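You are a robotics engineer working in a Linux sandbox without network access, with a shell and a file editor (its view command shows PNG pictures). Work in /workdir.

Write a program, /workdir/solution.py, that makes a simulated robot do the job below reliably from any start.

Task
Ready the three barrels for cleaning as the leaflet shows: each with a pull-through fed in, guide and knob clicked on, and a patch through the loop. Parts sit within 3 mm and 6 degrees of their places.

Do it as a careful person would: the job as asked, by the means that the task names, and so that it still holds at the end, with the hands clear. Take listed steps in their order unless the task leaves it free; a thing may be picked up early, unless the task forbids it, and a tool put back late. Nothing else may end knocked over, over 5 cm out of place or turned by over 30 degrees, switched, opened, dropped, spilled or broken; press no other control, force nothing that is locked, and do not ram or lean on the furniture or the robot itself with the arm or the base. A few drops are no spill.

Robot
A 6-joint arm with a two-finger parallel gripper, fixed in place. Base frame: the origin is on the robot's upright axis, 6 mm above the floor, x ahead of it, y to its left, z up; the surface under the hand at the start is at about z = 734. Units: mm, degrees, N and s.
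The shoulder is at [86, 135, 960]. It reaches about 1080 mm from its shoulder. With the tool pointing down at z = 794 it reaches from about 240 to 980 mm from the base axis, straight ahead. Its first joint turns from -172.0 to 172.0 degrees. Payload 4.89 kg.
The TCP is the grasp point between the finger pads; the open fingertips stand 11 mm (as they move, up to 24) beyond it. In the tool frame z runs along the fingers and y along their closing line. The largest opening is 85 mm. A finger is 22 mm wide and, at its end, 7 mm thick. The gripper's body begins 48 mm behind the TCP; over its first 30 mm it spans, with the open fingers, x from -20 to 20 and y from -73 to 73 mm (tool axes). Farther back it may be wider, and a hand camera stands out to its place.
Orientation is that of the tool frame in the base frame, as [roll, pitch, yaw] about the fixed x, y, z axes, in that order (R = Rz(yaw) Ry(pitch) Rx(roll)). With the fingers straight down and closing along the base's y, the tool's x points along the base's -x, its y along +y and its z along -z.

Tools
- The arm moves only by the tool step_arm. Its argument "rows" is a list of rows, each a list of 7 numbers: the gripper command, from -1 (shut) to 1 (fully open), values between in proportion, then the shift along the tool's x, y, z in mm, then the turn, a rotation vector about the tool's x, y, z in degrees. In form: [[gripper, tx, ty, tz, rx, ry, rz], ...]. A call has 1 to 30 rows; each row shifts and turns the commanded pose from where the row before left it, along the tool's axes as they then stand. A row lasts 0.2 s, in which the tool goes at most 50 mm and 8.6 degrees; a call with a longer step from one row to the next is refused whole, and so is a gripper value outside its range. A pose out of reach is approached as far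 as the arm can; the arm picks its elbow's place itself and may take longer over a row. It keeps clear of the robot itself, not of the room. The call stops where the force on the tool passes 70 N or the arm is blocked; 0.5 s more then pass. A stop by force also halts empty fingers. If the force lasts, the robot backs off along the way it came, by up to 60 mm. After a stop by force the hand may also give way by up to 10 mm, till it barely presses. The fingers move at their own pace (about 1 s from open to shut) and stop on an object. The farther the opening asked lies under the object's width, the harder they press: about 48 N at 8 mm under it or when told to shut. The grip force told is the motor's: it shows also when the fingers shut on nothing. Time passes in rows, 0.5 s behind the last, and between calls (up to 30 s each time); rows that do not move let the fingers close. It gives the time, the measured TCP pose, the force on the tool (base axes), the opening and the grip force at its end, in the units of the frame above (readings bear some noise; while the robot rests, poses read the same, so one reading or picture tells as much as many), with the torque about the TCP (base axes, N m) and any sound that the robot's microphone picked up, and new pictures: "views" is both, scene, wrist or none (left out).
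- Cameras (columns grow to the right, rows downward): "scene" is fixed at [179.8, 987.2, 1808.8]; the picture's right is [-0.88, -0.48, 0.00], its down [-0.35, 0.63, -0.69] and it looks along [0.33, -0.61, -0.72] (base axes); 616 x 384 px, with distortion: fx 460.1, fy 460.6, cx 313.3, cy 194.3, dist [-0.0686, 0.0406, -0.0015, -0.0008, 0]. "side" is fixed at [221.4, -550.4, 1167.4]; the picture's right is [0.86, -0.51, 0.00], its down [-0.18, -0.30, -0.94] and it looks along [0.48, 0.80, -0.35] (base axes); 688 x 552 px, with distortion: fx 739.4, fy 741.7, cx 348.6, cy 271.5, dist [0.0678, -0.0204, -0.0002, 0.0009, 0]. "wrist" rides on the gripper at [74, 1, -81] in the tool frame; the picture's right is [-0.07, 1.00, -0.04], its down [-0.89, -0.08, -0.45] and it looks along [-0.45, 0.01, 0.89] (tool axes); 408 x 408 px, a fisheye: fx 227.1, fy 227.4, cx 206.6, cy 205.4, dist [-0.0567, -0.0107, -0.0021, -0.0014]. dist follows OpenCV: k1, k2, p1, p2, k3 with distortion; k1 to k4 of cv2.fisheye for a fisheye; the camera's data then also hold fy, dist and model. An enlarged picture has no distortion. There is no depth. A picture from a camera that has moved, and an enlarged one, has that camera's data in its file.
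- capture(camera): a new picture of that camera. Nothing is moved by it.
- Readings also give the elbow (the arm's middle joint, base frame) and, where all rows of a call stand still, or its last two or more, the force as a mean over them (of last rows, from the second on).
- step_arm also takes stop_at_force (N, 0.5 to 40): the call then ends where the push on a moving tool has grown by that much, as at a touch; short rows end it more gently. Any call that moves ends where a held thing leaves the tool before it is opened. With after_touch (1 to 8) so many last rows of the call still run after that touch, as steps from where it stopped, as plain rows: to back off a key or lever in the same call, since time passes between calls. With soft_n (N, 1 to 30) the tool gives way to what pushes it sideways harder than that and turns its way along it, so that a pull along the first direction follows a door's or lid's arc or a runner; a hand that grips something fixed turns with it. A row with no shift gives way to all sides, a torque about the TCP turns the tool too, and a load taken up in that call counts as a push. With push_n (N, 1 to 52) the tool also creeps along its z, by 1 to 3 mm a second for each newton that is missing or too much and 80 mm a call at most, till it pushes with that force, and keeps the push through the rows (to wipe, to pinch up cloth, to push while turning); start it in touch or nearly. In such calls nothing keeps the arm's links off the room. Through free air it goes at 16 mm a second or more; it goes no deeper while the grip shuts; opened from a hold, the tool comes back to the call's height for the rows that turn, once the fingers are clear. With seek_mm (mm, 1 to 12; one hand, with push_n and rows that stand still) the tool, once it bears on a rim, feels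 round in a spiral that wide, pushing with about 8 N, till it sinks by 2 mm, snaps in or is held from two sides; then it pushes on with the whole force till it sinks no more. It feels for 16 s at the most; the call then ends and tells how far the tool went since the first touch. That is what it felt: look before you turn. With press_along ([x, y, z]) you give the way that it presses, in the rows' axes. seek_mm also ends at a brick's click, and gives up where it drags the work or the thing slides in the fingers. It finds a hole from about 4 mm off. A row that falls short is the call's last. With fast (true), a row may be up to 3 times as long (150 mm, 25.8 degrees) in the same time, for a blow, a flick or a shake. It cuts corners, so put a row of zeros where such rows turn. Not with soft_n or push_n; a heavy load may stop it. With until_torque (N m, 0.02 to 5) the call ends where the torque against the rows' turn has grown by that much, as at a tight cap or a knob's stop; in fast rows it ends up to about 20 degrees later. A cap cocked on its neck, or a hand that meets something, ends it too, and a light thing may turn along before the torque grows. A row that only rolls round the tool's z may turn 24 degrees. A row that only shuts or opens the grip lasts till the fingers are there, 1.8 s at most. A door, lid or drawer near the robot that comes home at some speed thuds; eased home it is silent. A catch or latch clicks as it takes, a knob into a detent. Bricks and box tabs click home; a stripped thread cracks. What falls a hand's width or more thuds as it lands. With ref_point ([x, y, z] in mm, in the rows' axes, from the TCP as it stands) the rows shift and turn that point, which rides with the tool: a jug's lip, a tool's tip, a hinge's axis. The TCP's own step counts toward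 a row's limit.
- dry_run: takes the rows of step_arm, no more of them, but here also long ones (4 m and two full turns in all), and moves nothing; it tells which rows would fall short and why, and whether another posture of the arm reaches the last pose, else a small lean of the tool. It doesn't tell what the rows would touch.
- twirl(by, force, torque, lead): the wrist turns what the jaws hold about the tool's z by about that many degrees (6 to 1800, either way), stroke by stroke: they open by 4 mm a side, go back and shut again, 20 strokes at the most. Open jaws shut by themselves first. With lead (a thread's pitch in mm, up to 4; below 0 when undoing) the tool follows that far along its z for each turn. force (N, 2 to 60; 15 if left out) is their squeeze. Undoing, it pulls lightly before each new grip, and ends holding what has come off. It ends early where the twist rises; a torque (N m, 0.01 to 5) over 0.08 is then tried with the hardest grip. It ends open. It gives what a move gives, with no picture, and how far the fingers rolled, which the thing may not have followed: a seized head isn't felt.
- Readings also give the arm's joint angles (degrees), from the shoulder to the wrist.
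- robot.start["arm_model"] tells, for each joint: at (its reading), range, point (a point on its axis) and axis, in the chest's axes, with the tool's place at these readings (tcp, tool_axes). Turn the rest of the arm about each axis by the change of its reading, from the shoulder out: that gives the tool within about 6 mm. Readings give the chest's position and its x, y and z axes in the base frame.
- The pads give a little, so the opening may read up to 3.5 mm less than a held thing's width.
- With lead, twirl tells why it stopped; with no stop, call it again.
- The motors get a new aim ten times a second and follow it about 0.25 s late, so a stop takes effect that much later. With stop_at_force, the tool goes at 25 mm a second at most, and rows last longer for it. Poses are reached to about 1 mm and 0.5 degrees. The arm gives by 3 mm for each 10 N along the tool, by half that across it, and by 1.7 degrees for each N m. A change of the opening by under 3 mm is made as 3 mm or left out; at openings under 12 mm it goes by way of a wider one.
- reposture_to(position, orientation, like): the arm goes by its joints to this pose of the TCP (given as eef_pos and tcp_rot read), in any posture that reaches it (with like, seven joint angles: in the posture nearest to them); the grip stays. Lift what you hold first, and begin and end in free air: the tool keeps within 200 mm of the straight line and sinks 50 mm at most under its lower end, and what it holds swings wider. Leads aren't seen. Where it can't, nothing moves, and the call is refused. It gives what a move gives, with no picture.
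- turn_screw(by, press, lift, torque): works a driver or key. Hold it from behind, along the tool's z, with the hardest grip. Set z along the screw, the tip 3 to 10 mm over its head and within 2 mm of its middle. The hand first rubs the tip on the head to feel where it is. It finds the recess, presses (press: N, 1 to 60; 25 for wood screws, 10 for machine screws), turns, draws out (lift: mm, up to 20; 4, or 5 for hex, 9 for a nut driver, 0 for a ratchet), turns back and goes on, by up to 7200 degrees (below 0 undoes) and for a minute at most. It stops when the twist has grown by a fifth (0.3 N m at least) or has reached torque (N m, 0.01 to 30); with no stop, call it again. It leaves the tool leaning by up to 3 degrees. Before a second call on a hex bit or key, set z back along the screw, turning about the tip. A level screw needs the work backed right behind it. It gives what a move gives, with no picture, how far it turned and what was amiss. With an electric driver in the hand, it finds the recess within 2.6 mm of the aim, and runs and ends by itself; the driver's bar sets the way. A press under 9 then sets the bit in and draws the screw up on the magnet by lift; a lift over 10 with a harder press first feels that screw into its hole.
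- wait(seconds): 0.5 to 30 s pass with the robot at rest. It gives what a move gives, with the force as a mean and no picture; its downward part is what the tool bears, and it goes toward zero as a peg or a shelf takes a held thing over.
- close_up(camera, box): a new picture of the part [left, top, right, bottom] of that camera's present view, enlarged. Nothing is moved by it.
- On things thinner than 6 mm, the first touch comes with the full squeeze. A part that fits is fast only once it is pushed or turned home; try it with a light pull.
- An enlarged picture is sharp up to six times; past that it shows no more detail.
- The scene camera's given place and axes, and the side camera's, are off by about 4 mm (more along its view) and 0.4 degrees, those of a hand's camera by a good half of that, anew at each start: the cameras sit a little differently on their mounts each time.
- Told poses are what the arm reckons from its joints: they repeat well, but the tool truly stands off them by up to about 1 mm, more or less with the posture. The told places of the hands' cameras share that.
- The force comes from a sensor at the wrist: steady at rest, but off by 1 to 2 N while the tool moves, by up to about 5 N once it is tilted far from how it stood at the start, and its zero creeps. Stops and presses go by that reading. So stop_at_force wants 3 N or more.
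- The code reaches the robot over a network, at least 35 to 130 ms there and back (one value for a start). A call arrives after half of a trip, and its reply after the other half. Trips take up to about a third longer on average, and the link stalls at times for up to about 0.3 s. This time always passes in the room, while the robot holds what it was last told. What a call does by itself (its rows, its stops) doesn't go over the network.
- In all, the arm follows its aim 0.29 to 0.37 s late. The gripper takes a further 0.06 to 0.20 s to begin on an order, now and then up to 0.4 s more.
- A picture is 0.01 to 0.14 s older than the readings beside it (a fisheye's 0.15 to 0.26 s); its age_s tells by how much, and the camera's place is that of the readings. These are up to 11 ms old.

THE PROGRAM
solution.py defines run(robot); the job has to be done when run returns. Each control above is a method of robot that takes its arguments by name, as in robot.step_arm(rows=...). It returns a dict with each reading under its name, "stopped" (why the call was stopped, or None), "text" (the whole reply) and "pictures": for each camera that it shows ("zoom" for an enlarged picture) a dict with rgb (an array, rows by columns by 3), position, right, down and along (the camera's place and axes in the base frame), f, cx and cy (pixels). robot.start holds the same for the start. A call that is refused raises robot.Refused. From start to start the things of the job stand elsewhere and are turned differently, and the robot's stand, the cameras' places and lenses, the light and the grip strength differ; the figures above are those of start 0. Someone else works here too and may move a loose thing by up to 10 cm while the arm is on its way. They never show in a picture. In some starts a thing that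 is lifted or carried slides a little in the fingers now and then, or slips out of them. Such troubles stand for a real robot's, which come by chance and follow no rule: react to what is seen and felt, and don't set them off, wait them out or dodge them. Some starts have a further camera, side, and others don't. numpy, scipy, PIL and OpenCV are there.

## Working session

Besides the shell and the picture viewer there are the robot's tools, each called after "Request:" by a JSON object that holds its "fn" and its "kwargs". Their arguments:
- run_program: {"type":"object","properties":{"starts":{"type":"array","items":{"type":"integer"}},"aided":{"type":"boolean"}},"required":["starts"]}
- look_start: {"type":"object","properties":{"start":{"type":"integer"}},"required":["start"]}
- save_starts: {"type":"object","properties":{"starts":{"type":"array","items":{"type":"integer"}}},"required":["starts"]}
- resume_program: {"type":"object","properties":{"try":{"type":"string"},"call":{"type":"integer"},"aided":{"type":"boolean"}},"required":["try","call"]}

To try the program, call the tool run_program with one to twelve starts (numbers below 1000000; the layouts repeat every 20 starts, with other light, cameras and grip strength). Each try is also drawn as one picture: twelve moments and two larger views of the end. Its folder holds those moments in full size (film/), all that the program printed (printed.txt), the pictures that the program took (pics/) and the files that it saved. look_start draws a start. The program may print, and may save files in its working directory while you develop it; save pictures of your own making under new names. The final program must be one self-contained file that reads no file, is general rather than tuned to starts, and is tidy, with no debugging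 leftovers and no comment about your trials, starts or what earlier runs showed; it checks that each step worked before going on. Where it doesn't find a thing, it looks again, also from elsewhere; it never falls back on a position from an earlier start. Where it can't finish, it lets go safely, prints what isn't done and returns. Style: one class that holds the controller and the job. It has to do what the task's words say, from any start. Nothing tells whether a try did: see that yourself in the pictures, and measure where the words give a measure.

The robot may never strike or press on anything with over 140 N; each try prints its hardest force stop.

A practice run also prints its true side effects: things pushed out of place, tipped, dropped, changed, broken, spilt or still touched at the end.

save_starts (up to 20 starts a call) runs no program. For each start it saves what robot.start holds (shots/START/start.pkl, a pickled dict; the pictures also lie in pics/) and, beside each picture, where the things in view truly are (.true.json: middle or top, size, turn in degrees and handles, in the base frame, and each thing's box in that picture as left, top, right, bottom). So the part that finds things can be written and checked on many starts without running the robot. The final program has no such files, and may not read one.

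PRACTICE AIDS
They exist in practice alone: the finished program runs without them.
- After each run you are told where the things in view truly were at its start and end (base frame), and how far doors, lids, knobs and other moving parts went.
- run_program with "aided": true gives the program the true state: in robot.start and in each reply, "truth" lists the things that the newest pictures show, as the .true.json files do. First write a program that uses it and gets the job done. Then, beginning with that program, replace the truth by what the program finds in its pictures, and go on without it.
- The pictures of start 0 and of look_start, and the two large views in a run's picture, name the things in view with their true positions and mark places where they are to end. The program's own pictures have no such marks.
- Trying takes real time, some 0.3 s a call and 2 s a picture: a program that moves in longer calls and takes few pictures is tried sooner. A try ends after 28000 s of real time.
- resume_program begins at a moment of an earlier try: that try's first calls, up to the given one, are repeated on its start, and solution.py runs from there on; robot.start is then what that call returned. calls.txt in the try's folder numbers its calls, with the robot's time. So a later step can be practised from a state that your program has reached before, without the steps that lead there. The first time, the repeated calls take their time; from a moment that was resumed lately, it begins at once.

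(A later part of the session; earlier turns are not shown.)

```bash
cd /workdir && sed -n 1,420p solution.py
```

```text
"""Ready three barrels for cleaning: barrels, guides, pull-throughs, knobs, patches, in the leaflet's order.

Poses are 4x4 matrices in the base frame (mm). Every part has its axis along its own x. Shapes are given at
their nominal size; the kit's true scale is measured on the stand. Things are found by colour and outline in the
wrist camera's pictures, and then placed exactly by fitting the edges of their shapes.
"""
from collections import Counter
from functools import cache
from itertools import cycle, product
from types import SimpleNamespace as Record

import cv2
import numpy as np
from scipy.spatial.transform import Rotation

X, Y, Z = np.eye(3)
inv, norm = np.linalg.inv, np.linalg.norm


# ---------------------------------------------------------------- poses

def pose(position=(0, 0, 0), axes=np.eye(3)):
    result = np.eye(4)
    result[:3, :3], result[:3, 3] = axes, position
    return result


def turn(vector):
    """The rotation matrix of a rotation vector in degrees."""
    return Rotation.from_rotvec(vector, degrees=True).as_matrix()


def turn_vector(axes):
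    return Rotation.from_matrix(axes).as_rotvec(degrees=True)


def apply(frame, points):
    return np.asarray(points, float) @ frame[:3, :3].T + frame[:3, 3]


def shifted(frame, by):
    return pose(frame[:3, 3] + by, frame[:3, :3])


def swung(frame, vector, pivot):
    """The frame, turned about a point."""
    rotation = turn(vector)
    return pose(pivot + rotation @ (frame[:3, 3] - pivot), rotation @ frame[:3, :3])


def unit(v):
    return v / np.maximum(norm(v, axis=-1, keepdims=True), 1e-9)


def heading(degrees):
    return turn(Z * degrees)[:, 0]


def heading_of(v):
    return np.degrees(np.arctan2(v[1], v[0]))


def angle(a, b):
    return np.degrees(np.arctan2(norm(np.cross(a, b)), np.dot(a, b)))


def axes_along(x, up=Z):
    """Axes with the given x, whose z is as near to up as it can be."""
    x = unit(np.asarray(x, float))
    y = np.cross(up, x)
    y = unit(y if norm(y) > 1e-3 else np.cross(X, x))
    return np.column_stack([x, y, np.cross(x, y)])


# ---------------------------------------------------------------- shapes

def box(low, high, frame=np.eye(4)):
    low, high = np.minimum(low, high), np.maximum(low, high)
    return Record(frame=frame @ pose((low + high) / 2), half=(high - low) / 2, outer=None)


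def turned(outer, inner=None, frame=np.eye(4)):
    """A solid of revolution about x, from (x, radius) points of its outside and of its hole."""
    return Record(frame=frame, outer=np.array(outer, float), inner=None if inner is None else np.array(inner, float))


def wire(a, b, radius):
    a, b = np.array(a, float), np.array(b, float)
    return turned([(0, radius), (norm(b - a), radius)], frame=pose(a, axes_along(b - a)))


def distance_to(solids, points):
    """About how far the points are outside the solids; below zero inside."""
    nearest = np.full(points.shape[:-1], np.inf)
    for solid in solids:
        local = (points - solid.frame[:3, 3]) @ solid.frame[:3, :3]
        if solid.outer is None:
            gap = (np.abs(local) - solid.half).max(-1)
        else:
            x, radius = local[..., 0], np.hypot(local[..., 1], local[..., 2])
            ends = np.maximum(solid.outer[0, 0] - x, x - solid.outer[-1, 0])
            gap = np.maximum(radius - np.interp(x, *solid.outer.T), ends)
            if solid.inner is not None:
                gap = np.maximum(gap, np.interp(x, *solid.inner.T, left=-99, right=-99) - radius)
        nearest = np.minimum(nearest, gap)
    return nearest


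def edges_of(solid, spacing):
    """Rows of point, tangent and signed radius. A radius marks the outline of a cylinder about that point."""
    def spread(low, high, least=3, most=24):
        count = int(np.clip((high - low) / spacing, least, most))
        return low + (np.arange(count) + 0.5) * (high - low) / count

    rows = []
    if solid.outer is None:
        for k, along in enumerate((X, Y, Z)):
            for signs in ((0, 1, 1), (0, 1, -1), (0, -1, 1), (0, -1, -1)):
                corner = solid.half * np.roll(signs, k)
                rows += [[*(corner + t * along), *along, 0] for t in spread(-solid.half[k], solid.half[k])]
    else:
        for (x0, r0), (x1, r1) in zip(solid.outer, solid.outer[1:]):
            if r0 == r1:
                rows += [[x, 0, 0, *X, r] for x in spread(x0, x1) for r in (r0, -r0)]
        for x, r in [*solid.outer, *([] if solid.inner is None else solid.inner)]:
            if r > 1.5:
                for a in spread(0, 2 * np.pi * r, 16, 48) / r:
                    rows.append([x, r * np.cos(a), r * np.sin(a), 0, -np.sin(a), np.cos(a), 0])
    rows = np.array(rows)
    return np.column_stack([apply(solid.frame, rows[:, :3]), rows[:, 3:6] @ solid.frame[:3, :3].T, rows[:, 6]])


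def shape(solids, spacing=1.5):
    edges = np.vstack([edges_of(solid, spacing) for solid in solids])
    return Record(solids=solids, edges=edges, low=edges[:, :3].min(0) - 1, high=edges[:, :3].max(0) + 1)


LANES = (52.9, 0, -52.9)
PLATE_TOP = 12
MUZZLE_X, FORK_X, POCKET_X, FUNNEL_X, CUP_X = -117.1, -86, 46.5, 100.7, 149.5
TIP_X, NECK_X, CRIMP_X, LOOP_X, END_X = -138, -118, 118, 138, 173.2
KNOB_HALF, KNOB_DEPTH = 16.5, 14
UPRIGHT = axes_along(Z)
LOOP = [(138, 0.8), (150, 7.2), (160, 9.6), (168, 7.6), (172.4, 2.6)]
LOOP = [(x, y, 0) for x, y in LOOP] + [(x, -y, 0) for x, y in LOOP[::-1]]
POCKETS = [box((POCKET_X - 20.1, y - 14, PLATE_TOP), (POCKET_X + 20.1, y + 14, 36.1)) for y in LANES]
FORKS = [box((FORK_X - 7.2, y - 12.8, PLATE_TOP), (FORK_X + 7.2, y + 12.8, 48.9)) for y in LANES]
CUPS = [turned([(PLATE_TOP, 9.1), (32.7, 9.1)], [(30.6, 5.4), (32.7, 7.4)], pose((CUP_X, y, 0), UPRIGHT))
        for y in LANES]
FERRULE, CRIMP = turned([(-138, 1), (-137, 2), (-118, 2)]), turned([(118, 2.25), (138, 2.25)])
SHAPES = {
    'stand': shape([box((-173, -73, 0), (173, 73, PLATE_TOP)), *POCKETS, *FORKS, *CUPS], 3),
    'barrel': shape([turned([(-100, 7), (100, 7)]), box((47.3, -10.2, -20), (79.9, 10.2, 10.1))]),
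    'guide': shape([turned([(-14.4, 11.25), (14.4, 11.25)],
                           [(-14.4, 8.75), (-12.85, 7.2), (-3.4, 7.2), (-3.3, 3), (14.4, 9.4)])]),
    'pull-through': shape([FERRULE, wire(-118 * X, -94 * X, 1.5), wire(-94 * X, 118 * X, 1.5), CRIMP,
                           *[wire(a, b, 0.8) for a, b in zip(LOOP, LOOP[1:])]]),
    'knob': shape([turned([(-16.3, 8.1), (-13.25, 11.2), (16.3, 11.2)], [(13.15, 2.2), (16.3, 5.4)])]),
    'patch': shape([turned([(-25.8, 4.47), (25.8, 4.47)])]),
}


def thing(kind, where, scale=1, form=None):
    """A shape at a pose. Its name stays with every changed copy of it.

    A loose part also bears the line of sight on which it was found, whether that sighting was a sure one, its rank in
    the order of picking, and the spots at which the fingertips have failed to get it.
    """
    return Record(name=object(), kind=kind, shape=form or SHAPES[kind], pose=where, scale=scale,
                  sight=Z, sure=True, rank=0, bad_spots=())


def changed(record, **fields):
    return Record(**{**vars(record), **fields})


def cropped(part, keep):
    """The part with only those of its edges that are marked."""
    return changed(part, shape=changed(part.shape, edges=part.shape.edges[keep]))


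def frame_of(part):
    return part.pose @ np.diag([part.scale] * 3 + [1])


def clearance(things, points, limit=30):
    """How far each point is from the nearest of the things, up to the limit."""
    nearest = np.full(points.shape[:-1], float(limit))
    for other in things:
        local = apply(inv(frame_of(other)), points)
        near = ((local > other.shape.low - limit) & (local < other.shape.high + limit)).all(-1)
        if near.any():
            nearest[near] = np.minimum(nearest[near], distance_to(other.shape.solids, local[near]) * other.scale)
    return nearest


def fingertip(opening):
    """How far the fingertips stand beyond the TCP; the fingers swing on links."""
    return -32.95 + np.sqrt(57.15 ** 2 - (opening / 2 - 4.9) ** 2)


@cache
def hand_shape(opening):
    """The camera and the two fingers with their links."""
    tip, half = fingertip(opening), opening / 2
    solids = [box((58, -25, -122), (108, 25, -78))]
    for s in (1, -1):
        solids += [box((-11, s * half, tip - 37.5), (11, s * (half + 7.5), tip)),
                   box((-8, s * (half + 7), tip - 45), (8, s * (half + 15), tip - 5)),
                   box((-18, s * half, -78), (18, s * (half + 16), tip - 39)),
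                   box((-14, s * half, -100), (14, s * (half * 0.2 + 65), tip - 47))]
    return shape(solids, 4)


def hand(tool, opening):
    return thing('hand', tool, form=hand_shape(round(opening)))


def fingertips(tool, opening):
    return apply(tool, [(0, s * (opening / 2 + 4), fingertip(opening)) for s in (1, -1)])


def pads(tool, opening):
    """The bright sides of the finger pads, as a mark by which the camera sees where the tool is."""
    tip, half = fingertip(opening), opening / 2
    sides = [box((10.99, s * (half + 1.55), tip - 35.8), (11, s * (half + 6.7), tip - 2)) for s in (1, -1)]
    return thing('pads', tool, form=shape(sides, 2))


# ---------------------------------------------------------------- pictures

def camera_of(picture):
    axes = np.column_stack([picture['right'], picture['down'], picture['along']])
    return pose(picture['position'], Rotation.from_matrix(axes).as_matrix())


def view_of(picture, camera, blockers):
    """A pinhole picture with its camera's pose and the things that may stand in its way."""
    tone = np.log(cv2.GaussianBlur(picture['rgb'].astype(np.float32), (0, 0), 0.8) + 50)
    streaks = cv2.blur(tone, (1, 7))
    grain = max(np.percentile(norm(streaks[:, 2:] - streaks[:, :-2], axis=2), 35), 0.005)
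    return Record(tone=tone, grain=grain, camera=camera, f=picture['f'],
                  centre=np.array([picture['cx'], picture['cy']]), blockers=blockers)


def project(view, points):
    local = apply(inv(view.camera), points)
    return view.centre + view.f * local[..., :2] / np.maximum(local[..., 2:], 1)


def within(view, pixels, margin=4):
    return ((pixels > margin) & (pixels < np.array(view.tone.shape[1::-1]) - 1 - margin)).all(-1)


def sample(image, pixels):
    pixels = pixels.astype(np.float32)
    return cv2.remap(image, pixels[..., 0], pixels[..., 1], cv2.INTER_LINEAR, borderMode=cv2.BORDER_REPLICATE)


def hidden(view, points, things):
    shares = np.concatenate([np.geomspace(0.003, 0.1, 14), np.arange(0.12, 0.8, 0.02)])
    rays = points[:, None] + (view.camera[:3, 3] - points)[:, None] * shares[:, None]
    return clearance(things, rays, 0).min(1) < -0.12


def visible_edges(part, view):
    """The points and tangents, in the shape's own frame, of the edges that the view shows."""
    frame = frame_of(part)
    points, tangents, radii = np.split(part.shape.edges, [3, 6], axis=1)
    to_eye = apply(inv(frame), view.camera[:3, 3]) - points
    to_eye -= tangents * (to_eye * tangents).sum(1, keepdims=True)
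    sine = np.minimum(np.abs(radii) / np.maximum(norm(to_eye, axis=1, keepdims=True), 1e-6), 1)
    points = points + unit(np.cross(tangents, to_eye)) * radii * np.sqrt(1 - sine ** 2)
    points = points + unit(to_eye) * np.abs(radii) * sine
    seen = within(view, project(view, apply(frame, points))) & (sine[:, 0] < 0.9)
    blockers = [part] + [other for other in view.blockers if other.name is not part.name]
    seen[seen] = ~hidden(view, apply(frame, points[seen]), blockers)
    return points[seen], tangents[seen]


def outline_shift(part, moved, view):
    """By how many pixels the part's edges lie elsewhere in the view once it has moved."""
    points, tangents = visible_edges(part, view)
    here, ahead, there = (project(view, apply(frame_of(which), points + by * tangents))
                          for which, by in ((part, 0), (part, 0.1), (moved, 0)))
    return np.percentile(np.abs(((there - here) * unit(ahead - here)[:, ::-1]) @ (1, -1)), 95)


def edge_peaks(view, pixels, normals, reach):
    """The offsets and strengths (0 to 1) of the colour steps that lie along each normal."""
    offsets = np.arange(-reach - 4, reach + 5)
    line = pixels[:, None] + offsets[:, None] * normals[:, None]
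    aside = normals[:, None, ::-1] * (1, -1)
    tone = np.mean([sample(view.tone, line + k * aside) for k in (-3, -1.5, 0, 1.5, 3)], axis=0)
    step = norm(tone[:, 2:] - tone[:, :-2], axis=2)
    before, here, after = step[:, 2:-4], step[:, 3:-3], step[:, 4:-2]
    rise = np.maximum(here - np.minimum(step[:, :-6], step[:, 6:]), 0)
    strength = np.where((here >= before) & (here > after), rise ** 2 / (rise ** 2 + (4 * view.grain) ** 2), 0)
    offsets = offsets[4:-4] + 0.5 * (after - before) / np.maximum(2 * here - before - after, 1e-6) * (strength > 0)
    return offsets, strength


def fit(sightings, spread):
    """The parameters that lay the shapes' edges best on the pictures, and the share of edges then matched.

    sightings(parameters) gives pairs of a thing and a view of it; spread is each parameter's likely size.
    A random search that narrows step by step finds the basin, and least squares finish.
    """
    spread = np.array(spread, float)
    best, chance = np.zeros(len(spread)), np.random.default_rng(0)

    def pixels_at(scaled, along=0.0):
        return [project(view, apply(frame_of(part), points + along * tangents))
                for (part, view), (points, tangents) in zip(sightings(scaled * spread), edges)]

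    for width in (1, 0.3, 0):
        pairs = sightings(best * spread)
        edges = [visible_edges(part, view) for part, view in pairs]
        pixels = pixels_at(best)
        if sum(map(len, pixels)) < 10:
            return best * spread, 0.0
        normals = [unit(ahead - here)[:, ::-1] * (1, -1) for here, ahead in zip(pixels, pixels_at(best, 0.1))]
        slopes = np.column_stack([((np.vstack(pixels_at(best + nudge)) - np.vstack(pixels)) * np.vstack(normals)).sum(1)
                                  for nudge in np.eye(len(spread)) * 0.01]) / 0.01
        sway = norm(slopes, axis=1)
        reach = int(np.clip(2.5 * width * sway.max(), 6, 90))
        peaks = [edge_peaks(view, here, normal, reach)
                 for (_, view), here, normal in zip(pairs, pixels, normals) if len(here)]
        offsets, strength = (np.vstack(column) for column in zip(*peaks))
        rows, steps = np.arange(len(slopes)), np.zeros((1, len(spread)))
        for jitter in width * 0.55 ** np.arange(6 if width else 0):
            blur = np.clip(0.2 * jitter * sway, 1.3, 10)[:, None]
            table = np.pad(strength, ((0, 0), (25, 25)))
            table = np.max([np.roll(table, k, 1) * np.exp(-0.5 * (k / blur) ** 2)
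                            for k in range(-int(2.4 * blur.max()), int(2.4 * blur.max()) + 1)], axis=0)
            steps = np.vstack([steps, chance.choice(steps, 1500) + jitter * chance.normal(size=(1500, len(spread)))])
            cells = np.clip(np.rint(steps @ slopes.T).astype(int) + reach + 25, 0, table.shape[1] - 1)
            merit = table[rows, cells].mean(1) - 0.003 * ((best + steps) ** 2).sum(1)
            steps = steps[np.argsort(-merit)[:40]]
        step = steps[0]
        for blur in (2, 1.5, 1.2, 1.2, 1.2):
            misses = offsets - (slopes @ step)[:, None]
            weights = strength * np.exp(-0.5 * (misses / blur) ** 2)
            weighted = slopes.T * weights.sum(1) * 0.3
            pull = slopes.T @ (weights * misses).sum(1) * 0.3 - (best + step)
            step = step + np.linalg.solve(weighted @ slopes + np.eye(len(spread)), pull)
        best = best + step
    return best * spread, weights.max(1).mean()


def wobbled(views, by, correction=np.eye(4)):
    """The views with their cameras corrected and each turned a little, as their told poses bear noise."""
    return [changed(view, camera=view.camera @ correction @ pose(axes=turn([*wobble, 0])))
            for view, wobble in zip(views, np.reshape(by, (-1, 2)))]


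def fitted(part, views, shift, swing, growth=0, wobble=0.06):
    """The part where the views show it, given its likely errors along and about its own axes and in its scale."""
    def moved(by):
        return changed(part, pose=part.pose @ pose(by[:3], turn(by[3:6])), scale=part.scale + by[6])

    by, match = fit(lambda by: [(moved(by), view) for view in wobbled(views, by[7:])],
                    [*np.ones(3) * shift, *np.ones(3) * swing, growth, *[wobble] * 2 * len(views)])
    return changed(moved(by), match=match)


def best_fit(guesses, views, *doubt):
    return max((fitted(guess, views, *doubt) for guess in guesses), key=lambda part: part.match)


# ---------------------------------------------------------------- searching

def filled(image, size):
    """The image with dips of less than that size filled in. What was not seen stays so."""
    return cv2.morphologyEx(np.nan_to_num(image), cv2.MORPH_CLOSE, np.ones((size, size))) + 0 * image


def greenness(r, g, b):
    return np.clip(np.log(g / r), 0, 0.5)


def darkness(r, g, b):
    return -np.log(np.maximum(r, g))


def steeliness(r, g, b):
    """Darkness that is neither brown nor green, with narrow highlights filled in."""
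    return filled(darkness(r, g, b) + 1.5 * np.minimum(np.log(b / np.maximum(r, g)), 0.05), 5)


def whiteness(r, g, b):
    return np.log(np.minimum(r, b))


def yellowness(r, g, b):
    """How much more yellow a colour is than the wooden racks, which make up most of what is yellowish."""
    yellow = 0.4 * (np.minimum(r, 1.4 * g) + g) - b
    wood = np.percentile(yellow[yellow > 5], 60) if (yellow > 5).any() else 0
    return np.log(np.maximum(yellow - min(wood, 45), 0) + 30)


def blueness(r, g, b):
    return np.clip(np.log(b / np.maximum(r, 0.9 * g)) - 0.03, 0, 0.1) * (g > 0.8 * np.nanmedian(g))


def novelty(change):
    """How large a change of tone is, leaving out what spreads as wide as a change of exposure or a large shadow."""
    wide = cv2.medianBlur(np.clip(np.nan_to_num(change) * 200 + 128, 0, 255).astype(np.uint8), 51)
    return filled(np.minimum(norm(change - (wide.astype(np.float32) - 128) / 200, axis=2), 0.3), 9)


# For each kind: what makes it stand out, then each length and width that it may have from above, with its height.
LOOKS = {
    'stand': (greenness, (346, 146, 12)),
    'barrel': (steeliness, (200, 14, 29)),
    'pull-through': (darkness, (236, 4, 23)),
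    'guide': (whiteness, (31, 22, 20)),
    'knob': (yellowness, (33, 22, 20)),
    'patch': (blueness, (14, 14, 36), (52, 9, 8)),
}
```

Request:
{"fn": "run_program", "kwargs": {"starts": [146,147,148,149,150,151,152,153,154,155,156,183], "aided": false}}

```text
start 146: the program ran to its end; ended at 1229 s after 795 calls; force stops 0; side effects: none; picture: runs/062_start146/film.png
truly, at the start (base frame, mm): cleaning stand middle [841.0, 208.0, 757.0], turned -92.0 degrees; pistol barrel middle [739.0, 525.0, 756.0], turned -87.0 degrees; pull-through middle [654.0, 209.0, 756.0], turned 3.0 degrees; rolled patch middle [695.0, -40.0, 768.0], turned -76.0 degrees; pistol barrel middle [794.0, 527.0, 756.0], turned -87.0 degrees; pull-through middle [685.0, 211.0, 756.0], turned 3.0 degrees; rolled patch middle [712.0, -111.0, 768.0], turned 2.0 degrees; pistol barrel middle [849.0, 530.0, 756.0], turned -87.0 degrees; pull-through middle [717.0, 213.0, 756.0], turned 3.0 degrees; rolled patch middle [724.0, -159.0, 768.0], turned -23.0 degrees; bore guide middle [615.0, 558.0, 751.0], turned -174.0 degrees; pull knob middle [836.0, -28.0, 751.0], turned -79.0 degrees; bore guide middle [621.0, 509.0, 751.0], turned -173.0 degrees; pull knob middle [892.0, -16.0, 751.0], turned -79.0 degrees; bore guide middle [627.0, 459.0, 751.0], turned -172.0 degrees; pull knob middle [949.0, -4.0, 751.0], turned -79.0 degrees
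truly, at the end (base frame, mm): cleaning stand middle [841.0, 209.0, 757.0], turned -92.0 degrees; pistol barrel middle [897.0, 224.0, 774.0], turned -92.0 degrees; pull-through middle [895.0, 198.0, 778.0], turned -2.0 degrees; rolled patch middle [890.0, 52.0, 779.0], turned -74.0 degrees; pistol barrel middle [842.0, 226.0, 774.0], turned -92.0 degrees; pull-through middle [841.0, 199.0, 778.0], turned -1.0 degrees; rolled patch middle [835.0, 55.0, 779.0], turned 2.0 degrees; pistol barrel middle [786.0, 228.0, 774.0], turned -92.0 degrees; pull-through middle [785.0, 202.0, 778.0], turned -2.0 degrees; rolled patch middle [781.0, 56.0, 779.0], turned -23.0 degrees; bore guide middle [783.0, 122.0, 780.0], turned -166.0 degrees; pull knob middle [846.0, 363.0, 777.0], turned 159.0 degrees; bore guide middle [838.0, 119.0, 780.0], turned -156.0 degrees; pull knob middle [902.0, 361.0, 777.0], turned 154.0 degrees; bore guide middle [892.0, 117.0, 780.0], turned -158.0 degrees; pull knob middle [791.0, 365.0, 777.0], turned 155.0 degrees

start 147: the program ran to its end; ended at 1126 s after 752 calls; force stops 0; side effects: none; picture: runs/062_start147/film.png
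truly, at the start (base frame, mm): cleaning stand middle [792.0, 200.0, 767.0], turned -98.0 degrees; pistol barrel middle [693.0, 515.0, 766.0], turned -101.0 degrees; pull-through middle [570.0, 216.0, 766.0], turned 173.0 degrees; rolled patch middle [569.0, -44.0, 777.0], turned 18.0 degrees; pistol barrel middle [743.0, 505.0, 766.0], turned -101.0 degrees; pull-through middle [599.0, 212.0, 766.0], turned 173.0 degrees; rolled patch middle [551.0, -58.0, 777.0], turned -71.0 degrees; pistol barrel middle [793.0, 495.0, 766.0], turned -101.0 degrees; pull-through middle [629.0, 208.0, 766.0], turned -7.0 degrees; rolled patch middle [549.0, -99.0, 777.0], turned 18.0 degrees; bore guide middle [734.0, -81.0, 761.0], turned -87.0 degrees; pull knob middle [610.0, 576.0, 763.0], turned 179.0 degrees; bore guide middle [788.0, -77.0, 761.0], turned -87.0 degrees; pull knob middle [611.0, 519.0, 763.0], turned 66.0 degrees; bore guide middle [842.0, -74.0, 761.0], turned -87.0 degrees; pull knob middle [612.0, 462.0, 763.0], turned 179.0 degrees
truly, at the end (base frame, mm): cleaning stand middle [792.0, 200.0, 767.0], turned -98.0 degrees; pistol barrel middle [845.0, 209.0, 782.0], turned -98.0 degrees; pull-through middle [841.0, 185.0, 786.0], turned 171.0 degrees; rolled patch middle [721.0, 65.0, 788.0], turned 20.0 degrees; pistol barrel middle [794.0, 216.0, 782.0], turned -98.0 degrees; pull-through middle [790.0, 192.0, 786.0], turned 171.0 degrees; rolled patch middle [821.0, 50.0, 788.0], turned -71.0 degrees; pistol barrel middle [744.0, 224.0, 782.0], turned -98.0 degrees; pull-through middle [741.0, 199.0, 786.0], turned -8.0 degrees; rolled patch middle [771.0, 58.0, 788.0], turned 19.0 degrees; bore guide middle [831.0, 110.0, 788.0], turned -28.0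 degrees; pull knob middle [763.0, 350.0, 785.0], turned 124.0 degrees; bore guide middle [779.0, 118.0, 788.0], turned -164.0 degrees; pull knob middle [812.0, 343.0, 785.0], turned 142.0 degrees; bore guide middle [730.0, 126.0, 788.0], turned -101.0 degrees; pull knob middle [863.0, 335.0, 785.0], turned 132.0 degrees

start 148: the program ran to its end; ended at 1205 s after 797 calls; force stops 0; side effects: none; picture: runs/062_start148/film.png
truly, at the start (base frame, mm): cleaning stand middle [837.0, 244.0, 769.0], turned -86.0 degrees; pistol barrel middle [794.0, 541.0, 767.0], turned -93.0 degrees; pull-through middle [645.0, 253.0, 768.0], turned -174.0 degrees; rolled patch middle [792.0, -31.0, 778.0], turned 31.0 degrees; pistol barrel middle [844.0, 538.0, 767.0], turned -93.0 degrees; pull-through middle [675.0, 256.0, 768.0], turned 6.0 degrees; rolled patch middle [739.0, -58.0, 778.0], turned 137.0 degrees; pistol barrel middle [894.0, 535.0, 767.0], turned -93.0 degrees; pull-through middle [704.0, 259.0, 768.0], turned 6.0 degrees; rolled patch middle [746.0, -88.0, 778.0], turned 83.0 degrees; bore guide middle [859.0, 4.0, 763.0], turned -96.0 degrees; pull knob middle [641.0, 576.0, 764.0], turned -167.0 degrees; bore guide middle [916.0, 23.0, 763.0], turned -95.0 degrees; pull knob middle [653.0, 519.0, 764.0], turned -162.0 degrees; bore guide middle [968.0, -7.0, 763.0], turned 24.0 degrees; pull knob middle [669.0, 450.0, 764.0], turned -167.0 degrees
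truly, at the end (base frame, mm): cleaning stand middle [837.0, 244.0, 769.0], turned -86.0 degrees; pistol barrel middle [886.0, 265.0, 784.0], turned -86.0 degrees; pull-through middle [887.0, 241.0, 787.0], turned -176.0 degrees; rolled patch middle [896.0, 108.0, 789.0], turned 25.0 degrees; pistol barrel middle [835.0, 261.0, 784.0], turned -86.0 degrees; pull-through middle [837.0, 236.0, 787.0], turned 5.0 degrees; rolled patch middle [848.0, 105.0, 789.0], turned 135.0 degrees; pistol barrel middle [785.0, 258.0, 784.0], turned -86.0 degrees; pull-through middle [787.0, 234.0, 787.0], turned 5.0 degrees; rolled patch middle [798.0, 101.0, 789.0], turned 81.0 degrees; bore guide middle [892.0, 168.0, 789.0], turned -116.0 degrees; pull knob middle [776.0, 382.0, 787.0], turned 14.0 degrees; bore guide middle [843.0, 164.0, 789.0], turned -53.0 degrees; pull knob middle [826.0, 385.0, 787.0], turned 165.0 degrees; bore guide middle [792.0, 161.0, 789.0], turned 0.0 degrees; pull knob middle [876.0, 389.0, 787.0], turned 32.0 degrees

start 149: the program ran to its end; ended at 1111 s after 754 calls; force stops 0; side effects: none; picture: runs/062_start149/film.png
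truly, at the start (base frame, mm): cleaning stand middle [847.0, 223.0, 769.0], turned -84.0 degrees; pistol barrel middle [772.0, 581.0, 768.0], turned -80.0 degrees; pull-through middle [670.0, 235.0, 768.0], turned -180.0 degrees; rolled patch middle [736.0, 39.0, 778.0], turned 114.0 degrees; pistol barrel middle [820.0, 589.0, 768.0], turned -80.0 degrees; pull-through middle [699.0, 235.0, 768.0], turned 0.0 degrees; rolled patch middle [726.0, 16.0, 778.0], turned -121.0 degrees; pistol barrel middle [869.0, 598.0, 768.0], turned -80.0 degrees; pull-through middle [728.0, 235.0, 768.0], turned 0.0 degrees; rolled patch middle [709.0, -19.0, 778.0], turned 80.0 degrees; bore guide middle [816.0, -22.0, 763.0], turned -86.0 degrees; pull knob middle [687.0, 563.0, 765.0], turned -2.0 degrees; bore guide middle [871.0, -8.0, 763.0], turned -82.0 degrees; pull knob middle [684.0, 503.0, 765.0], turned -2.0 degrees; bore guide middle [926.0, 0.0, 763.0], turned -82.0 degrees; pull knob middle [682.0, 442.0, 765.0], turned -2.0 degrees
truly, at the end (base frame, mm): cleaning stand middle [847.0, 223.0, 769.0], turned -84.0 degrees; pistol barrel middle [895.0, 244.0, 784.0], turned -84.0 degrees; pull-through middle [898.0, 220.0, 787.0], turned -175.0 degrees; rolled patch middle [812.0, 80.0, 789.0], turned 114.0 degrees; pistol barrel middle [846.0, 240.0, 784.0], turned -84.0 degrees; pull-through middle [848.0, 216.0, 787.0], turned 6.0 degrees; rolled patch middle [861.0, 85.0, 789.0], turned -125.0 degrees; pistol barrel middle [796.0, 234.0, 784.0], turned -84.0 degrees; pull-through middle [798.0, 210.0, 787.0], turned 6.0 degrees; rolled patch middle [910.0, 91.0, 789.0], turned 80.0 degrees; bore guide middle [905.0, 149.0, 789.0], turned -147.0 degrees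; pull knob middle [784.0, 357.0, 787.0], turned 109.0 degrees; bore guide middle [856.0, 144.0, 789.0], turned -119.0 degrees; pull knob middle [833.0, 362.0, 787.0], turned 120.0 degrees; bore guide middle [806.0, 139.0, 789.0], turned -161.0 degrees; pull knob middle [882.0, 367.0, 787.0], turned 28.0 degrees
Mishap: stopped in row 4: the held thing left the tool; the commanded pose is now the measured one.

start 150: the program ran to its end; ended at 1261 s after 857 calls; force stops 0; side effects: none; picture: runs/062_start150/film.png
truly, at the start (base frame, mm): cleaning stand middle [834.0, 283.0, 766.0], turned -78.0 degrees; pistol barrel middle [732.0, 543.0, 765.0], turned -71.0 degrees; pull-through middle [661.0, 241.0, 765.0], turned -163.0 degrees; rolled patch middle [701.0, -14.0, 775.0], turned 15.0 degrees; pistol barrel middle [778.0, 560.0, 765.0], turned -71.0 degrees; pull-through middle [689.0, 250.0, 765.0], turned 17.0 degrees; rolled patch middle [721.0, -51.0, 775.0], turned 141.0 degrees; pistol barrel middle [824.0, 576.0, 765.0], turned -71.0 degrees; pull-through middle [716.0, 258.0, 765.0], turned 17.0 degrees; rolled patch middle [722.0, -84.0, 775.0], turned 119.0 degrees; bore guide middle [874.0, 22.0, 762.0], turned -97.0 degrees; pull knob middle [650.0, 651.0, 762.0], turned -19.0 degrees; bore guide middle [927.0, 16.0, 762.0], turned -97.0 degrees; pull knob middle [631.0, 594.0, 762.0], turned -19.0 degrees; bore guide middle [980.0, 10.0, 762.0], turned -97.0 degrees; pull knob middle [612.0, 537.0, 762.0], turned -19.0 degrees
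truly, at the end (base frame, mm): cleaning stand middle [834.0, 283.0, 766.0], turned -78.0 degrees; pistol barrel middle [878.0, 309.0, 781.0], turned -77.0 degrees; pull-through middle [883.0, 285.0, 784.0], turned -168.0 degrees; rolled patch middle [910.0, 161.0, 786.0], turned 14.0 degrees; pistol barrel middle [831.0, 299.0, 781.0], turned -78.0 degrees; pull-through middle [836.0, 277.0, 784.0], turned 12.0 degrees; rolled patch middle [864.0, 150.0, 786.0], turned 2.0 degrees; pistol barrel middle [783.0, 288.0, 781.0], turned -77.0 degrees; pull-through middle [789.0, 265.0, 784.0], turned 13.0 degrees; rolled patch middle [816.0, 141.0, 786.0], turned 116.0 degrees; bore guide middle [898.0, 217.0, 786.0], turned 12.0 degrees; pull knob middle [757.0, 405.0, 784.0], turned 149.0 degrees; bore guide middle [851.0, 207.0, 786.0], turned -145.0 degrees; pull knob middle [805.0, 418.0, 784.0], turned 12.0 degrees; bore guide middle [804.0, 196.0, 786.0], turned 12.0 degrees; pull knob middle [852.0, 426.0, 784.0], turned 34.0 degrees
Mishap: the patch is not at its place.

start 151: the program ran to its end; ended at 1406 s after 908 calls; force stops 0; side effects: none; picture: runs/062_start151/film.png
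truly, at the start (base frame, mm): cleaning stand middle [806.0, 86.0, 759.0], turned -87.0 degrees; pistol barrel middle [780.0, 438.0, 758.0], turned -95.0 degrees; pull-through middle [612.0, 111.0, 759.0], turned -5.0 degrees; rolled patch middle [642.0, -135.0, 769.0], turned 179.0 degrees; pistol barrel middle [831.0, 446.0, 758.0], turned -94.0 degrees; pull-through middle [638.0, 108.0, 759.0], turned 175.0 degrees; rolled patch middle [686.0, -185.0, 769.0], turned -37.0 degrees; pistol barrel middle [879.0, 443.0, 758.0], turned -94.0 degrees; pull-through middle [667.0, 106.0, 759.0], turned -5.0 degrees; rolled patch middle [704.0, -215.0, 769.0], turned -151.0 degrees; bore guide middle [753.0, -171.0, 755.0], turned -120.0 degrees; pull knob middle [655.0, 503.0, 755.0], turned 175.0 degrees; bore guide middle [803.0, -162.0, 755.0], turned -80.0 degrees; pull knob middle [650.0, 453.0, 755.0], turned 173.0 degrees; bore guide middle [852.0, -153.0, 755.0], turned -170.0 degrees; pull knob middle [642.0, 389.0, 755.0], turned 173.0 degrees
truly, at the end (base frame, mm): cleaning stand middle [806.0, 86.0, 759.0], turned -87.0 degrees; pistol barrel middle [853.0, 104.0, 774.0], turned -87.0 degrees; pull-through middle [855.0, 80.0, 778.0], turned 4.0 degrees; rolled patch middle [862.0, -46.0, 779.0], turned -180.0 degrees; pistol barrel middle [806.0, 101.0, 774.0], turned -87.0 degrees; pull-through middle [807.0, 78.0, 778.0], turned -178.0 degrees; rolled patch middle [813.0, -50.0, 779.0], turned -36.0 degrees; pistol barrel middle [757.0, 99.0, 774.0], turned -87.0 degrees; pull-through middle [759.0, 76.0, 778.0], turned 4.0 degrees; rolled patch middle [765.0, -52.0, 779.0], turned -149.0 degrees; bore guide middle [859.0, 10.0, 779.0], turned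 -93.0 degrees; pull knob middle [751.0, 220.0, 777.0], turned 137.0 degrees; bore guide middle [810.0, 8.0, 779.0], turned -174.0 degrees; pull knob middle [800.0, 222.0, 777.0], turned 33.0 degrees; bore guide middle [763.0, 5.0, 779.0], turned -1.0 degrees; pull knob middle [847.0, 224.0, 777.0], turned 135.0 degrees
Mishap: the pull-through does not go into the bore.
Mishap: the pull-through does not go into the bore.
Mishap: the tip does not go into the knob.

start 152: the program ran to its end; ended at 1163 s after 773 calls; force stops 0; side effects: none; picture: runs/062_start152/film.png
truly, at the start (base frame, mm): cleaning stand middle [690.0, 241.0, 770.0], turned -91.0 degrees; pistol barrel middle [618.0, 516.0, 769.0], turned -85.0 degrees; pull-through middle [513.0, 247.0, 769.0], turned -171.0 degrees; rolled patch middle [559.0, -25.0, 780.0], turned 80.0 degrees; pistol barrel middle [667.0, 520.0, 769.0], turned -85.0 degrees; pull-through middle [542.0, 251.0, 769.0], turned 9.0 degrees; rolled patch middle [571.0, -61.0, 780.0], turned -138.0 degrees; pistol barrel middle [716.0, 524.0, 769.0], turned -85.0 degrees; pull-through middle [570.0, 255.0, 769.0], turned 9.0 degrees; rolled patch middle [568.0, -104.0, 780.0], turned -105.0 degrees; bore guide middle [635.0, 34.0, 766.0], turned 74.0 degrees; pull knob middle [480.0, 606.0, 765.0], turned 20.0 degrees; bore guide middle [687.0, 28.0, 766.0], turned 74.0 degrees; pull knob middle [502.0, 547.0, 765.0], turned 20.0 degrees; bore guide middle [739.0, 23.0, 766.0], turned 74.0 degrees; pull knob middle [523.0, 488.0, 765.0], turned 20.0 degrees
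truly, at the end (base frame, mm): cleaning stand middle [690.0, 241.0, 770.0], turned -91.0 degrees; pistol barrel middle [740.0, 257.0, 785.0], turned -91.0 degrees; pull-through middle [740.0, 232.0, 789.0], turned 0.0 degrees; rolled patch middle [737.0, 102.0, 790.0], turned 80.0 degrees; pistol barrel middle [691.0, 257.0, 785.0], turned -91.0 degrees; pull-through middle [690.0, 233.0, 789.0], turned 0.0 degrees; rolled patch middle [688.0, 103.0, 790.0], turned -133.0 degrees; pistol barrel middle [642.0, 258.0, 785.0], turned -91.0 degrees; pull-through middle [641.0, 234.0, 789.0], turned 0.0 degrees; rolled patch middle [638.0, 103.0, 790.0], turned -104.0 degrees; bore guide middle [739.0, 161.0, 790.0], turned -156.0 degrees; pull knob middle [643.0, 381.0, 788.0], turned 144.0 degrees; bore guide middle [689.0, 161.0, 790.0], turned -132.0 degrees; pull knob middle [693.0, 380.0, 788.0], turned 73.0 degrees; bore guide middle [640.0, 162.0, 790.0], turned -85.0 degrees; pull knob middle [742.0, 379.0, 788.0], turned 0.0 degrees

start 153: the program ran to its end; ended at 1121 s after 753 calls; force stops 0; side effects: none; picture: runs/062_start153/film.png
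truly, at the start (base frame, mm): cleaning stand middle [766.0, 329.0, 755.0], turned -80.0 degrees; pistol barrel middle [717.0, 631.0, 754.0], turned -83.0 degrees; pull-through middle [573.0, 312.0, 754.0], turned 0.0 degrees; rolled patch middle [683.0, 30.0, 765.0], turned -69.0 degrees; pistol barrel middle [770.0, 637.0, 754.0], turned -83.0 degrees; pull-through middle [604.0, 312.0, 754.0], turned 0.0 degrees; rolled patch middle [669.0, -32.0, 765.0], turned -46.0 degrees; pistol barrel middle [823.0, 644.0, 754.0], turned -83.0 degrees; pull-through middle [633.0, 311.0, 754.0], turned 180.0 degrees; rolled patch middle [628.0, -71.0, 765.0], turned -16.0 degrees; bore guide middle [778.0, 81.0, 750.0], turned -96.0 degrees; pull knob middle [579.0, 653.0, 749.0], turned -175.0 degrees; bore guide middle [831.0, 75.0, 750.0], turned -96.0 degrees; pull knob middle [584.0, 593.0, 749.0], turned -175.0 degrees; bore guide middle [884.0, 69.0, 750.0], turned -96.0 degrees; pull knob middle [590.0, 532.0, 749.0], turned -175.0 degrees
truly, at the end (base frame, mm): cleaning stand middle [766.0, 329.0, 755.0], turned -80.0 degrees; pistol barrel middle [815.0, 355.0, 771.0], turned -80.0 degrees; pull-through middle [820.0, 330.0, 775.0], turned 11.0 degrees; rolled patch middle [741.0, 172.0, 777.0], turned -67.0 degrees; pistol barrel middle [763.0, 346.0, 771.0], turned -80.0 degrees; pull-through middle [767.0, 321.0, 775.0], turned 11.0 degrees; rolled patch middle [794.0, 182.0, 777.0], turned -43.0 degrees; pistol barrel middle [711.0, 337.0, 771.0], turned -80.0 degrees; pull-through middle [715.0, 311.0, 775.0], turned -170.0 degrees; rolled patch middle [845.0, 192.0, 777.0], turned -13.0 degrees; bore guide middle [834.0, 254.0, 777.0], turned -44.0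 degrees; pull knob middle [687.0, 467.0, 774.0], turned 175.0 degrees; bore guide middle [781.0, 244.0, 777.0], turned -59.0 degrees; pull knob middle [739.0, 477.0, 774.0], turned 37.0 degrees; bore guide middle [729.0, 235.0, 777.0], turned -100.0 degrees; pull knob middle [792.0, 486.0, 774.0], turned 32.0 degrees

start 154: the program ran to its end; ended at 1101 s after 745 calls; force stops 0; side effects: none; picture: runs/062_start154/film.png
truly, at the start (base frame, mm): cleaning stand middle [674.0, 282.0, 766.0], turned -82.0 degrees; pistol barrel middle [586.0, 587.0, 765.0], turned -82.0 degrees; pull-through middle [500.0, 258.0, 766.0], turned 7.0 degrees; rolled patch middle [532.0, 4.0, 777.0], turned 78.0 degrees; pistol barrel middle [642.0, 595.0, 765.0], turned -82.0 degrees; pull-through middle [532.0, 262.0, 766.0], turned 7.0 degrees; rolled patch middle [524.0, -49.0, 777.0], turned -56.0 degrees; pistol barrel middle [697.0, 603.0, 765.0], turned -82.0 degrees; pull-through middle [564.0, 266.0, 766.0], turned 7.0 degrees; rolled patch middle [557.0, -99.0, 777.0], turned 24.0 degrees; bore guide middle [675.0, -35.0, 760.0], turned -47.0 degrees; pull knob middle [470.0, 650.0, 761.0], turned -179.0 degrees; bore guide middle [711.0, -1.0, 760.0], turned -47.0 degrees; pull knob middle [472.0, 594.0, 761.0], turned -179.0 degrees; bore guide middle [747.0, 33.0, 760.0], turned -47.0 degrees; pull knob middle [474.0, 539.0, 761.0], turned -179.0 degrees
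truly, at the end (base frame, mm): cleaning stand middle [674.0, 282.0, 766.0], turned -82.0 degrees; pistol barrel middle [726.0, 309.0, 783.0], turned -82.0 degrees; pull-through middle [730.0, 282.0, 787.0], turned 9.0 degrees; rolled patch middle [696.0, 127.0, 789.0], turned 78.0 degrees; pistol barrel middle [671.0, 301.0, 783.0], turned -82.0 degrees; pull-through middle [675.0, 274.0, 787.0], turned 9.0 degrees; rolled patch middle [751.0, 134.0, 789.0], turned -58.0 degrees; pistol barrel middle [616.0, 293.0, 783.0], turned -82.0 degrees; pull-through middle [620.0, 266.0, 787.0], turned 9.0 degrees; rolled patch middle [639.0, 118.0, 789.0], turned 22.0 degrees; bore guide middle [741.0, 201.0, 789.0], turned -50.0 degrees; pull knob middle [596.0, 431.0, 787.0], turned 153.0 degrees; bore guide middle [686.0, 193.0, 789.0], turned -59.0 degrees; pull knob middle [652.0, 439.0, 787.0], turned 101.0 degrees; bore guide middle [631.0, 186.0, 789.0], turned -145.0 degrees; pull knob middle [706.0, 447.0, 787.0], turned 128.0 degrees
Mishap: the pull-through sticks in the bore.

start 155: the program ran to its end; ended at 1144 s after 758 calls; force stops 0; side effects: none; picture: runs/062_start155/film.png
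truly, at the start (base frame, mm): cleaning stand middle [733.0, 250.0, 755.0], turned -73.0 degrees; pistol barrel middle [680.0, 595.0, 754.0], turned -117.0 degrees; pull-through middle [518.0, 338.0, 755.0], turned -173.0 degrees; rolled patch middle [584.0, 10.0, 765.0], turned -127.0 degrees; pistol barrel middle [723.0, 573.0, 754.0], turned -117.0 degrees; pull-through middle [545.0, 342.0, 755.0], turned -173.0 degrees; rolled patch middle [618.0, -60.0, 765.0], turned 128.0 degrees; pistol barrel middle [765.0, 551.0, 754.0], turned -117.0 degrees; pull-through middle [573.0, 345.0, 755.0], turned -173.0 degrees; rolled patch middle [650.0, -56.0, 765.0], turned -160.0 degrees; bore guide middle [708.0, 1.0, 751.0], turned 78.0 degrees; pull knob middle [520.0, 646.0, 751.0], turned 16.0 degrees; bore guide middle [759.0, -10.0, 751.0], turned 78.0 degrees; pull knob middle [537.0, 589.0, 751.0], turned 16.0 degrees; bore guide middle [809.0, -21.0, 751.0], turned 78.0 degrees; pull knob middle [553.0, 533.0, 751.0], turned 16.0 degrees
truly, at the end (base frame, mm): cleaning stand middle [733.0, 250.0, 755.0], turned -73.0 degrees; pistol barrel middle [774.0, 278.0, 770.0], turned -73.0 degrees; pull-through middle [781.0, 256.0, 773.0], turned -164.0 degrees; rolled patch middle [818.0, 135.0, 775.0], turned -125.0 degrees; pistol barrel middle [728.0, 265.0, 770.0], turned -73.0 degrees; pull-through middle [734.0, 243.0, 773.0], turned -163.0 degrees; rolled patch middle [772.0, 121.0, 775.0], turned 127.0 degrees; pistol barrel middle [683.0, 251.0, 770.0], turned -73.0 degrees; pull-through middle [689.0, 229.0, 773.0], turned -163.0 degrees; rolled patch middle [726.0, 106.0, 775.0], turned -161.0 degrees; bore guide middle [801.0, 189.0, 775.0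], turned -114.0 degrees; pull knob middle [647.0, 366.0, 773.0], turned 142.0 degrees; bore guide middle [755.0, 176.0, 775.0], turned -51.0 degrees; pull knob middle [692.0, 380.0, 773.0], turned 98.0 degrees; bore guide middle [710.0, 162.0, 775.0], turned -88.0 degrees; pull knob middle [739.0, 393.0, 773.0], turned 26.0 degrees

start 156: the program ran to its end; ended at 1153 s after 777 calls; force stops 0; side effects: none; picture: runs/062_start156/film.png
truly, at the start (base frame, mm): cleaning stand middle [749.0, 249.0, 763.0], turned -86.0 degrees; pistol barrel middle [718.0, 572.0, 762.0], turned -83.0 degrees; pull-through middle [569.0, 277.0, 763.0], turned -176.0 degrees; rolled patch middle [587.0, -8.0, 774.0], turned -180.0 degrees; pistol barrel middle [770.0, 589.0, 762.0], turned -84.0 degrees; pull-through middle [600.0, 279.0, 763.0], turned -176.0 degrees; rolled patch middle [582.0, -48.0, 774.0], turned -81.0 degrees; pistol barrel middle [825.0, 584.0, 762.0], turned -83.0 degrees; pull-through middle [632.0, 281.0, 763.0], turned 4.0 degrees; rolled patch middle [611.0, -131.0, 774.0], turned 82.0 degrees; bore guide middle [751.0, -19.0, 757.0], turned 108.0 degrees; pull knob middle [617.0, 540.0, 759.0], turned -87.0 degrees; bore guide middle [613.0, 590.0, 759.0], turned -176.0 degrees; pull knob middle [610.0, 640.0, 759.0], turned -87.0 degrees; bore guide middle [812.0, 1.0, 757.0], turned 108.0 degrees; pull knob middle [689.0, -38.0, 758.0], turned 107.0 degrees
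truly, at the end (base frame, mm): cleaning stand middle [749.0, 249.0, 763.0], turned -86.0 degrees; pistol barrel middle [802.0, 270.0, 780.0], turned -86.0 degrees; pull-through middle [804.0, 244.0, 783.0], turned -176.0 degrees; rolled patch middle [760.0, 98.0, 785.0], turned -180.0 degrees; pistol barrel middle [748.0, 267.0, 780.0], turned -86.0 degrees; pull-through middle [750.0, 241.0, 783.0], turned -177.0 degrees; rolled patch middle [813.0, 102.0, 785.0], turned -78.0 degrees; pistol barrel middle [694.0, 263.0, 780.0], turned -86.0 degrees; pull-through middle [696.0, 237.0, 783.0], turned 4.0 degrees; rolled patch middle [706.0, 94.0, 785.0], turned 83.0 degrees; bore guide middle [809.0, 166.0, 785.0], turned -6.0 degrees; pull knob middle [740.0, 400.0, 783.0], turned 38.0 degrees; bore guide middle [701.0, 159.0, 785.0], turned -16.0 degrees; pull knob middle [686.0, 397.0, 783.0], turned 146.0 degrees; bore guide middle [755.0, 163.0, 785.0], turned -16.0 degrees; pull knob middle [793.0, 403.0, 783.0], turned 21.0 degrees
Mishap: the pull-through does not go into the bore.

start 183: the program ran to its end; ended at 1095 s after 739 calls; force stops 0; side effects: none; picture: runs/062_start183/film.png
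truly, at the start (base frame, mm): cleaning stand middle [792.0, 230.0, 766.0], turned -79.0 degrees; pistol barrel middle [688.0, 510.0, 764.0], turned -76.0 degrees; pull-through middle [606.0, 156.0, 765.0], turned 2.0 degrees; rolled patch middle [697.0, -60.0, 775.0], turned 39.0 degrees; pistol barrel middle [735.0, 522.0, 764.0], turned -76.0 degrees; pull-through middle [635.0, 157.0, 765.0], turned 2.0 degrees; rolled patch middle [698.0, -84.0, 775.0], turned 176.0 degrees; pistol barrel middle [783.0, 533.0, 764.0], turned -76.0 degrees; pull-through middle [663.0, 158.0, 765.0], turned 2.0 degrees; rolled patch middle [695.0, -141.0, 775.0], turned -44.0 degrees; bore guide middle [813.0, -119.0, 761.0], turned 83.0 degrees; pull knob middle [611.0, 551.0, 762.0], turned -177.0 degrees; bore guide middle [866.0, -105.0, 760.0], turned -81.0 degrees; pull knob middle [614.0, 488.0, 762.0], turned -177.0 degrees; bore guide middle [920.0, -96.0, 760.0], turned -81.0 degrees; pull knob middle [617.0, 426.0, 762.0], turned -177.0 degrees
truly, at the end (base frame, mm): cleaning stand middle [792.0, 230.0, 766.0], turned -79.0 degrees; pistol barrel middle [837.0, 256.0, 780.0], turned -79.0 degrees; pull-through middle [842.0, 232.0, 784.0], turned 12.0 degrees; rolled patch middle [866.0, 106.0, 785.0], turned 41.0 degrees; pistol barrel middle [789.0, 246.0, 780.0], turned -79.0 degrees; pull-through middle [793.0, 223.0, 784.0], turned 12.0 degrees; rolled patch middle [819.0, 97.0, 785.0], turned 175.0 degrees; pistol barrel middle [742.0, 237.0, 780.0], turned -79.0 degrees; pull-through middle [747.0, 213.0, 784.0], turned 12.0 degrees; rolled patch middle [771.0, 87.0, 785.0], turned -45.0 degrees; bore guide middle [856.0, 163.0, 786.0], turned -90.0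 degrees; pull knob middle [718.0, 356.0, 783.0], turned 142.0 degrees; bore guide middle [807.0, 154.0, 786.0], turned -131.0 degrees; pull knob middle [765.0, 365.0, 783.0], turned 140.0 degrees; bore guide middle [760.0, 144.0, 786.0], turned -136.0 degrees; pull knob middle [813.0, 375.0, 783.0], turned 26.0 degrees
```

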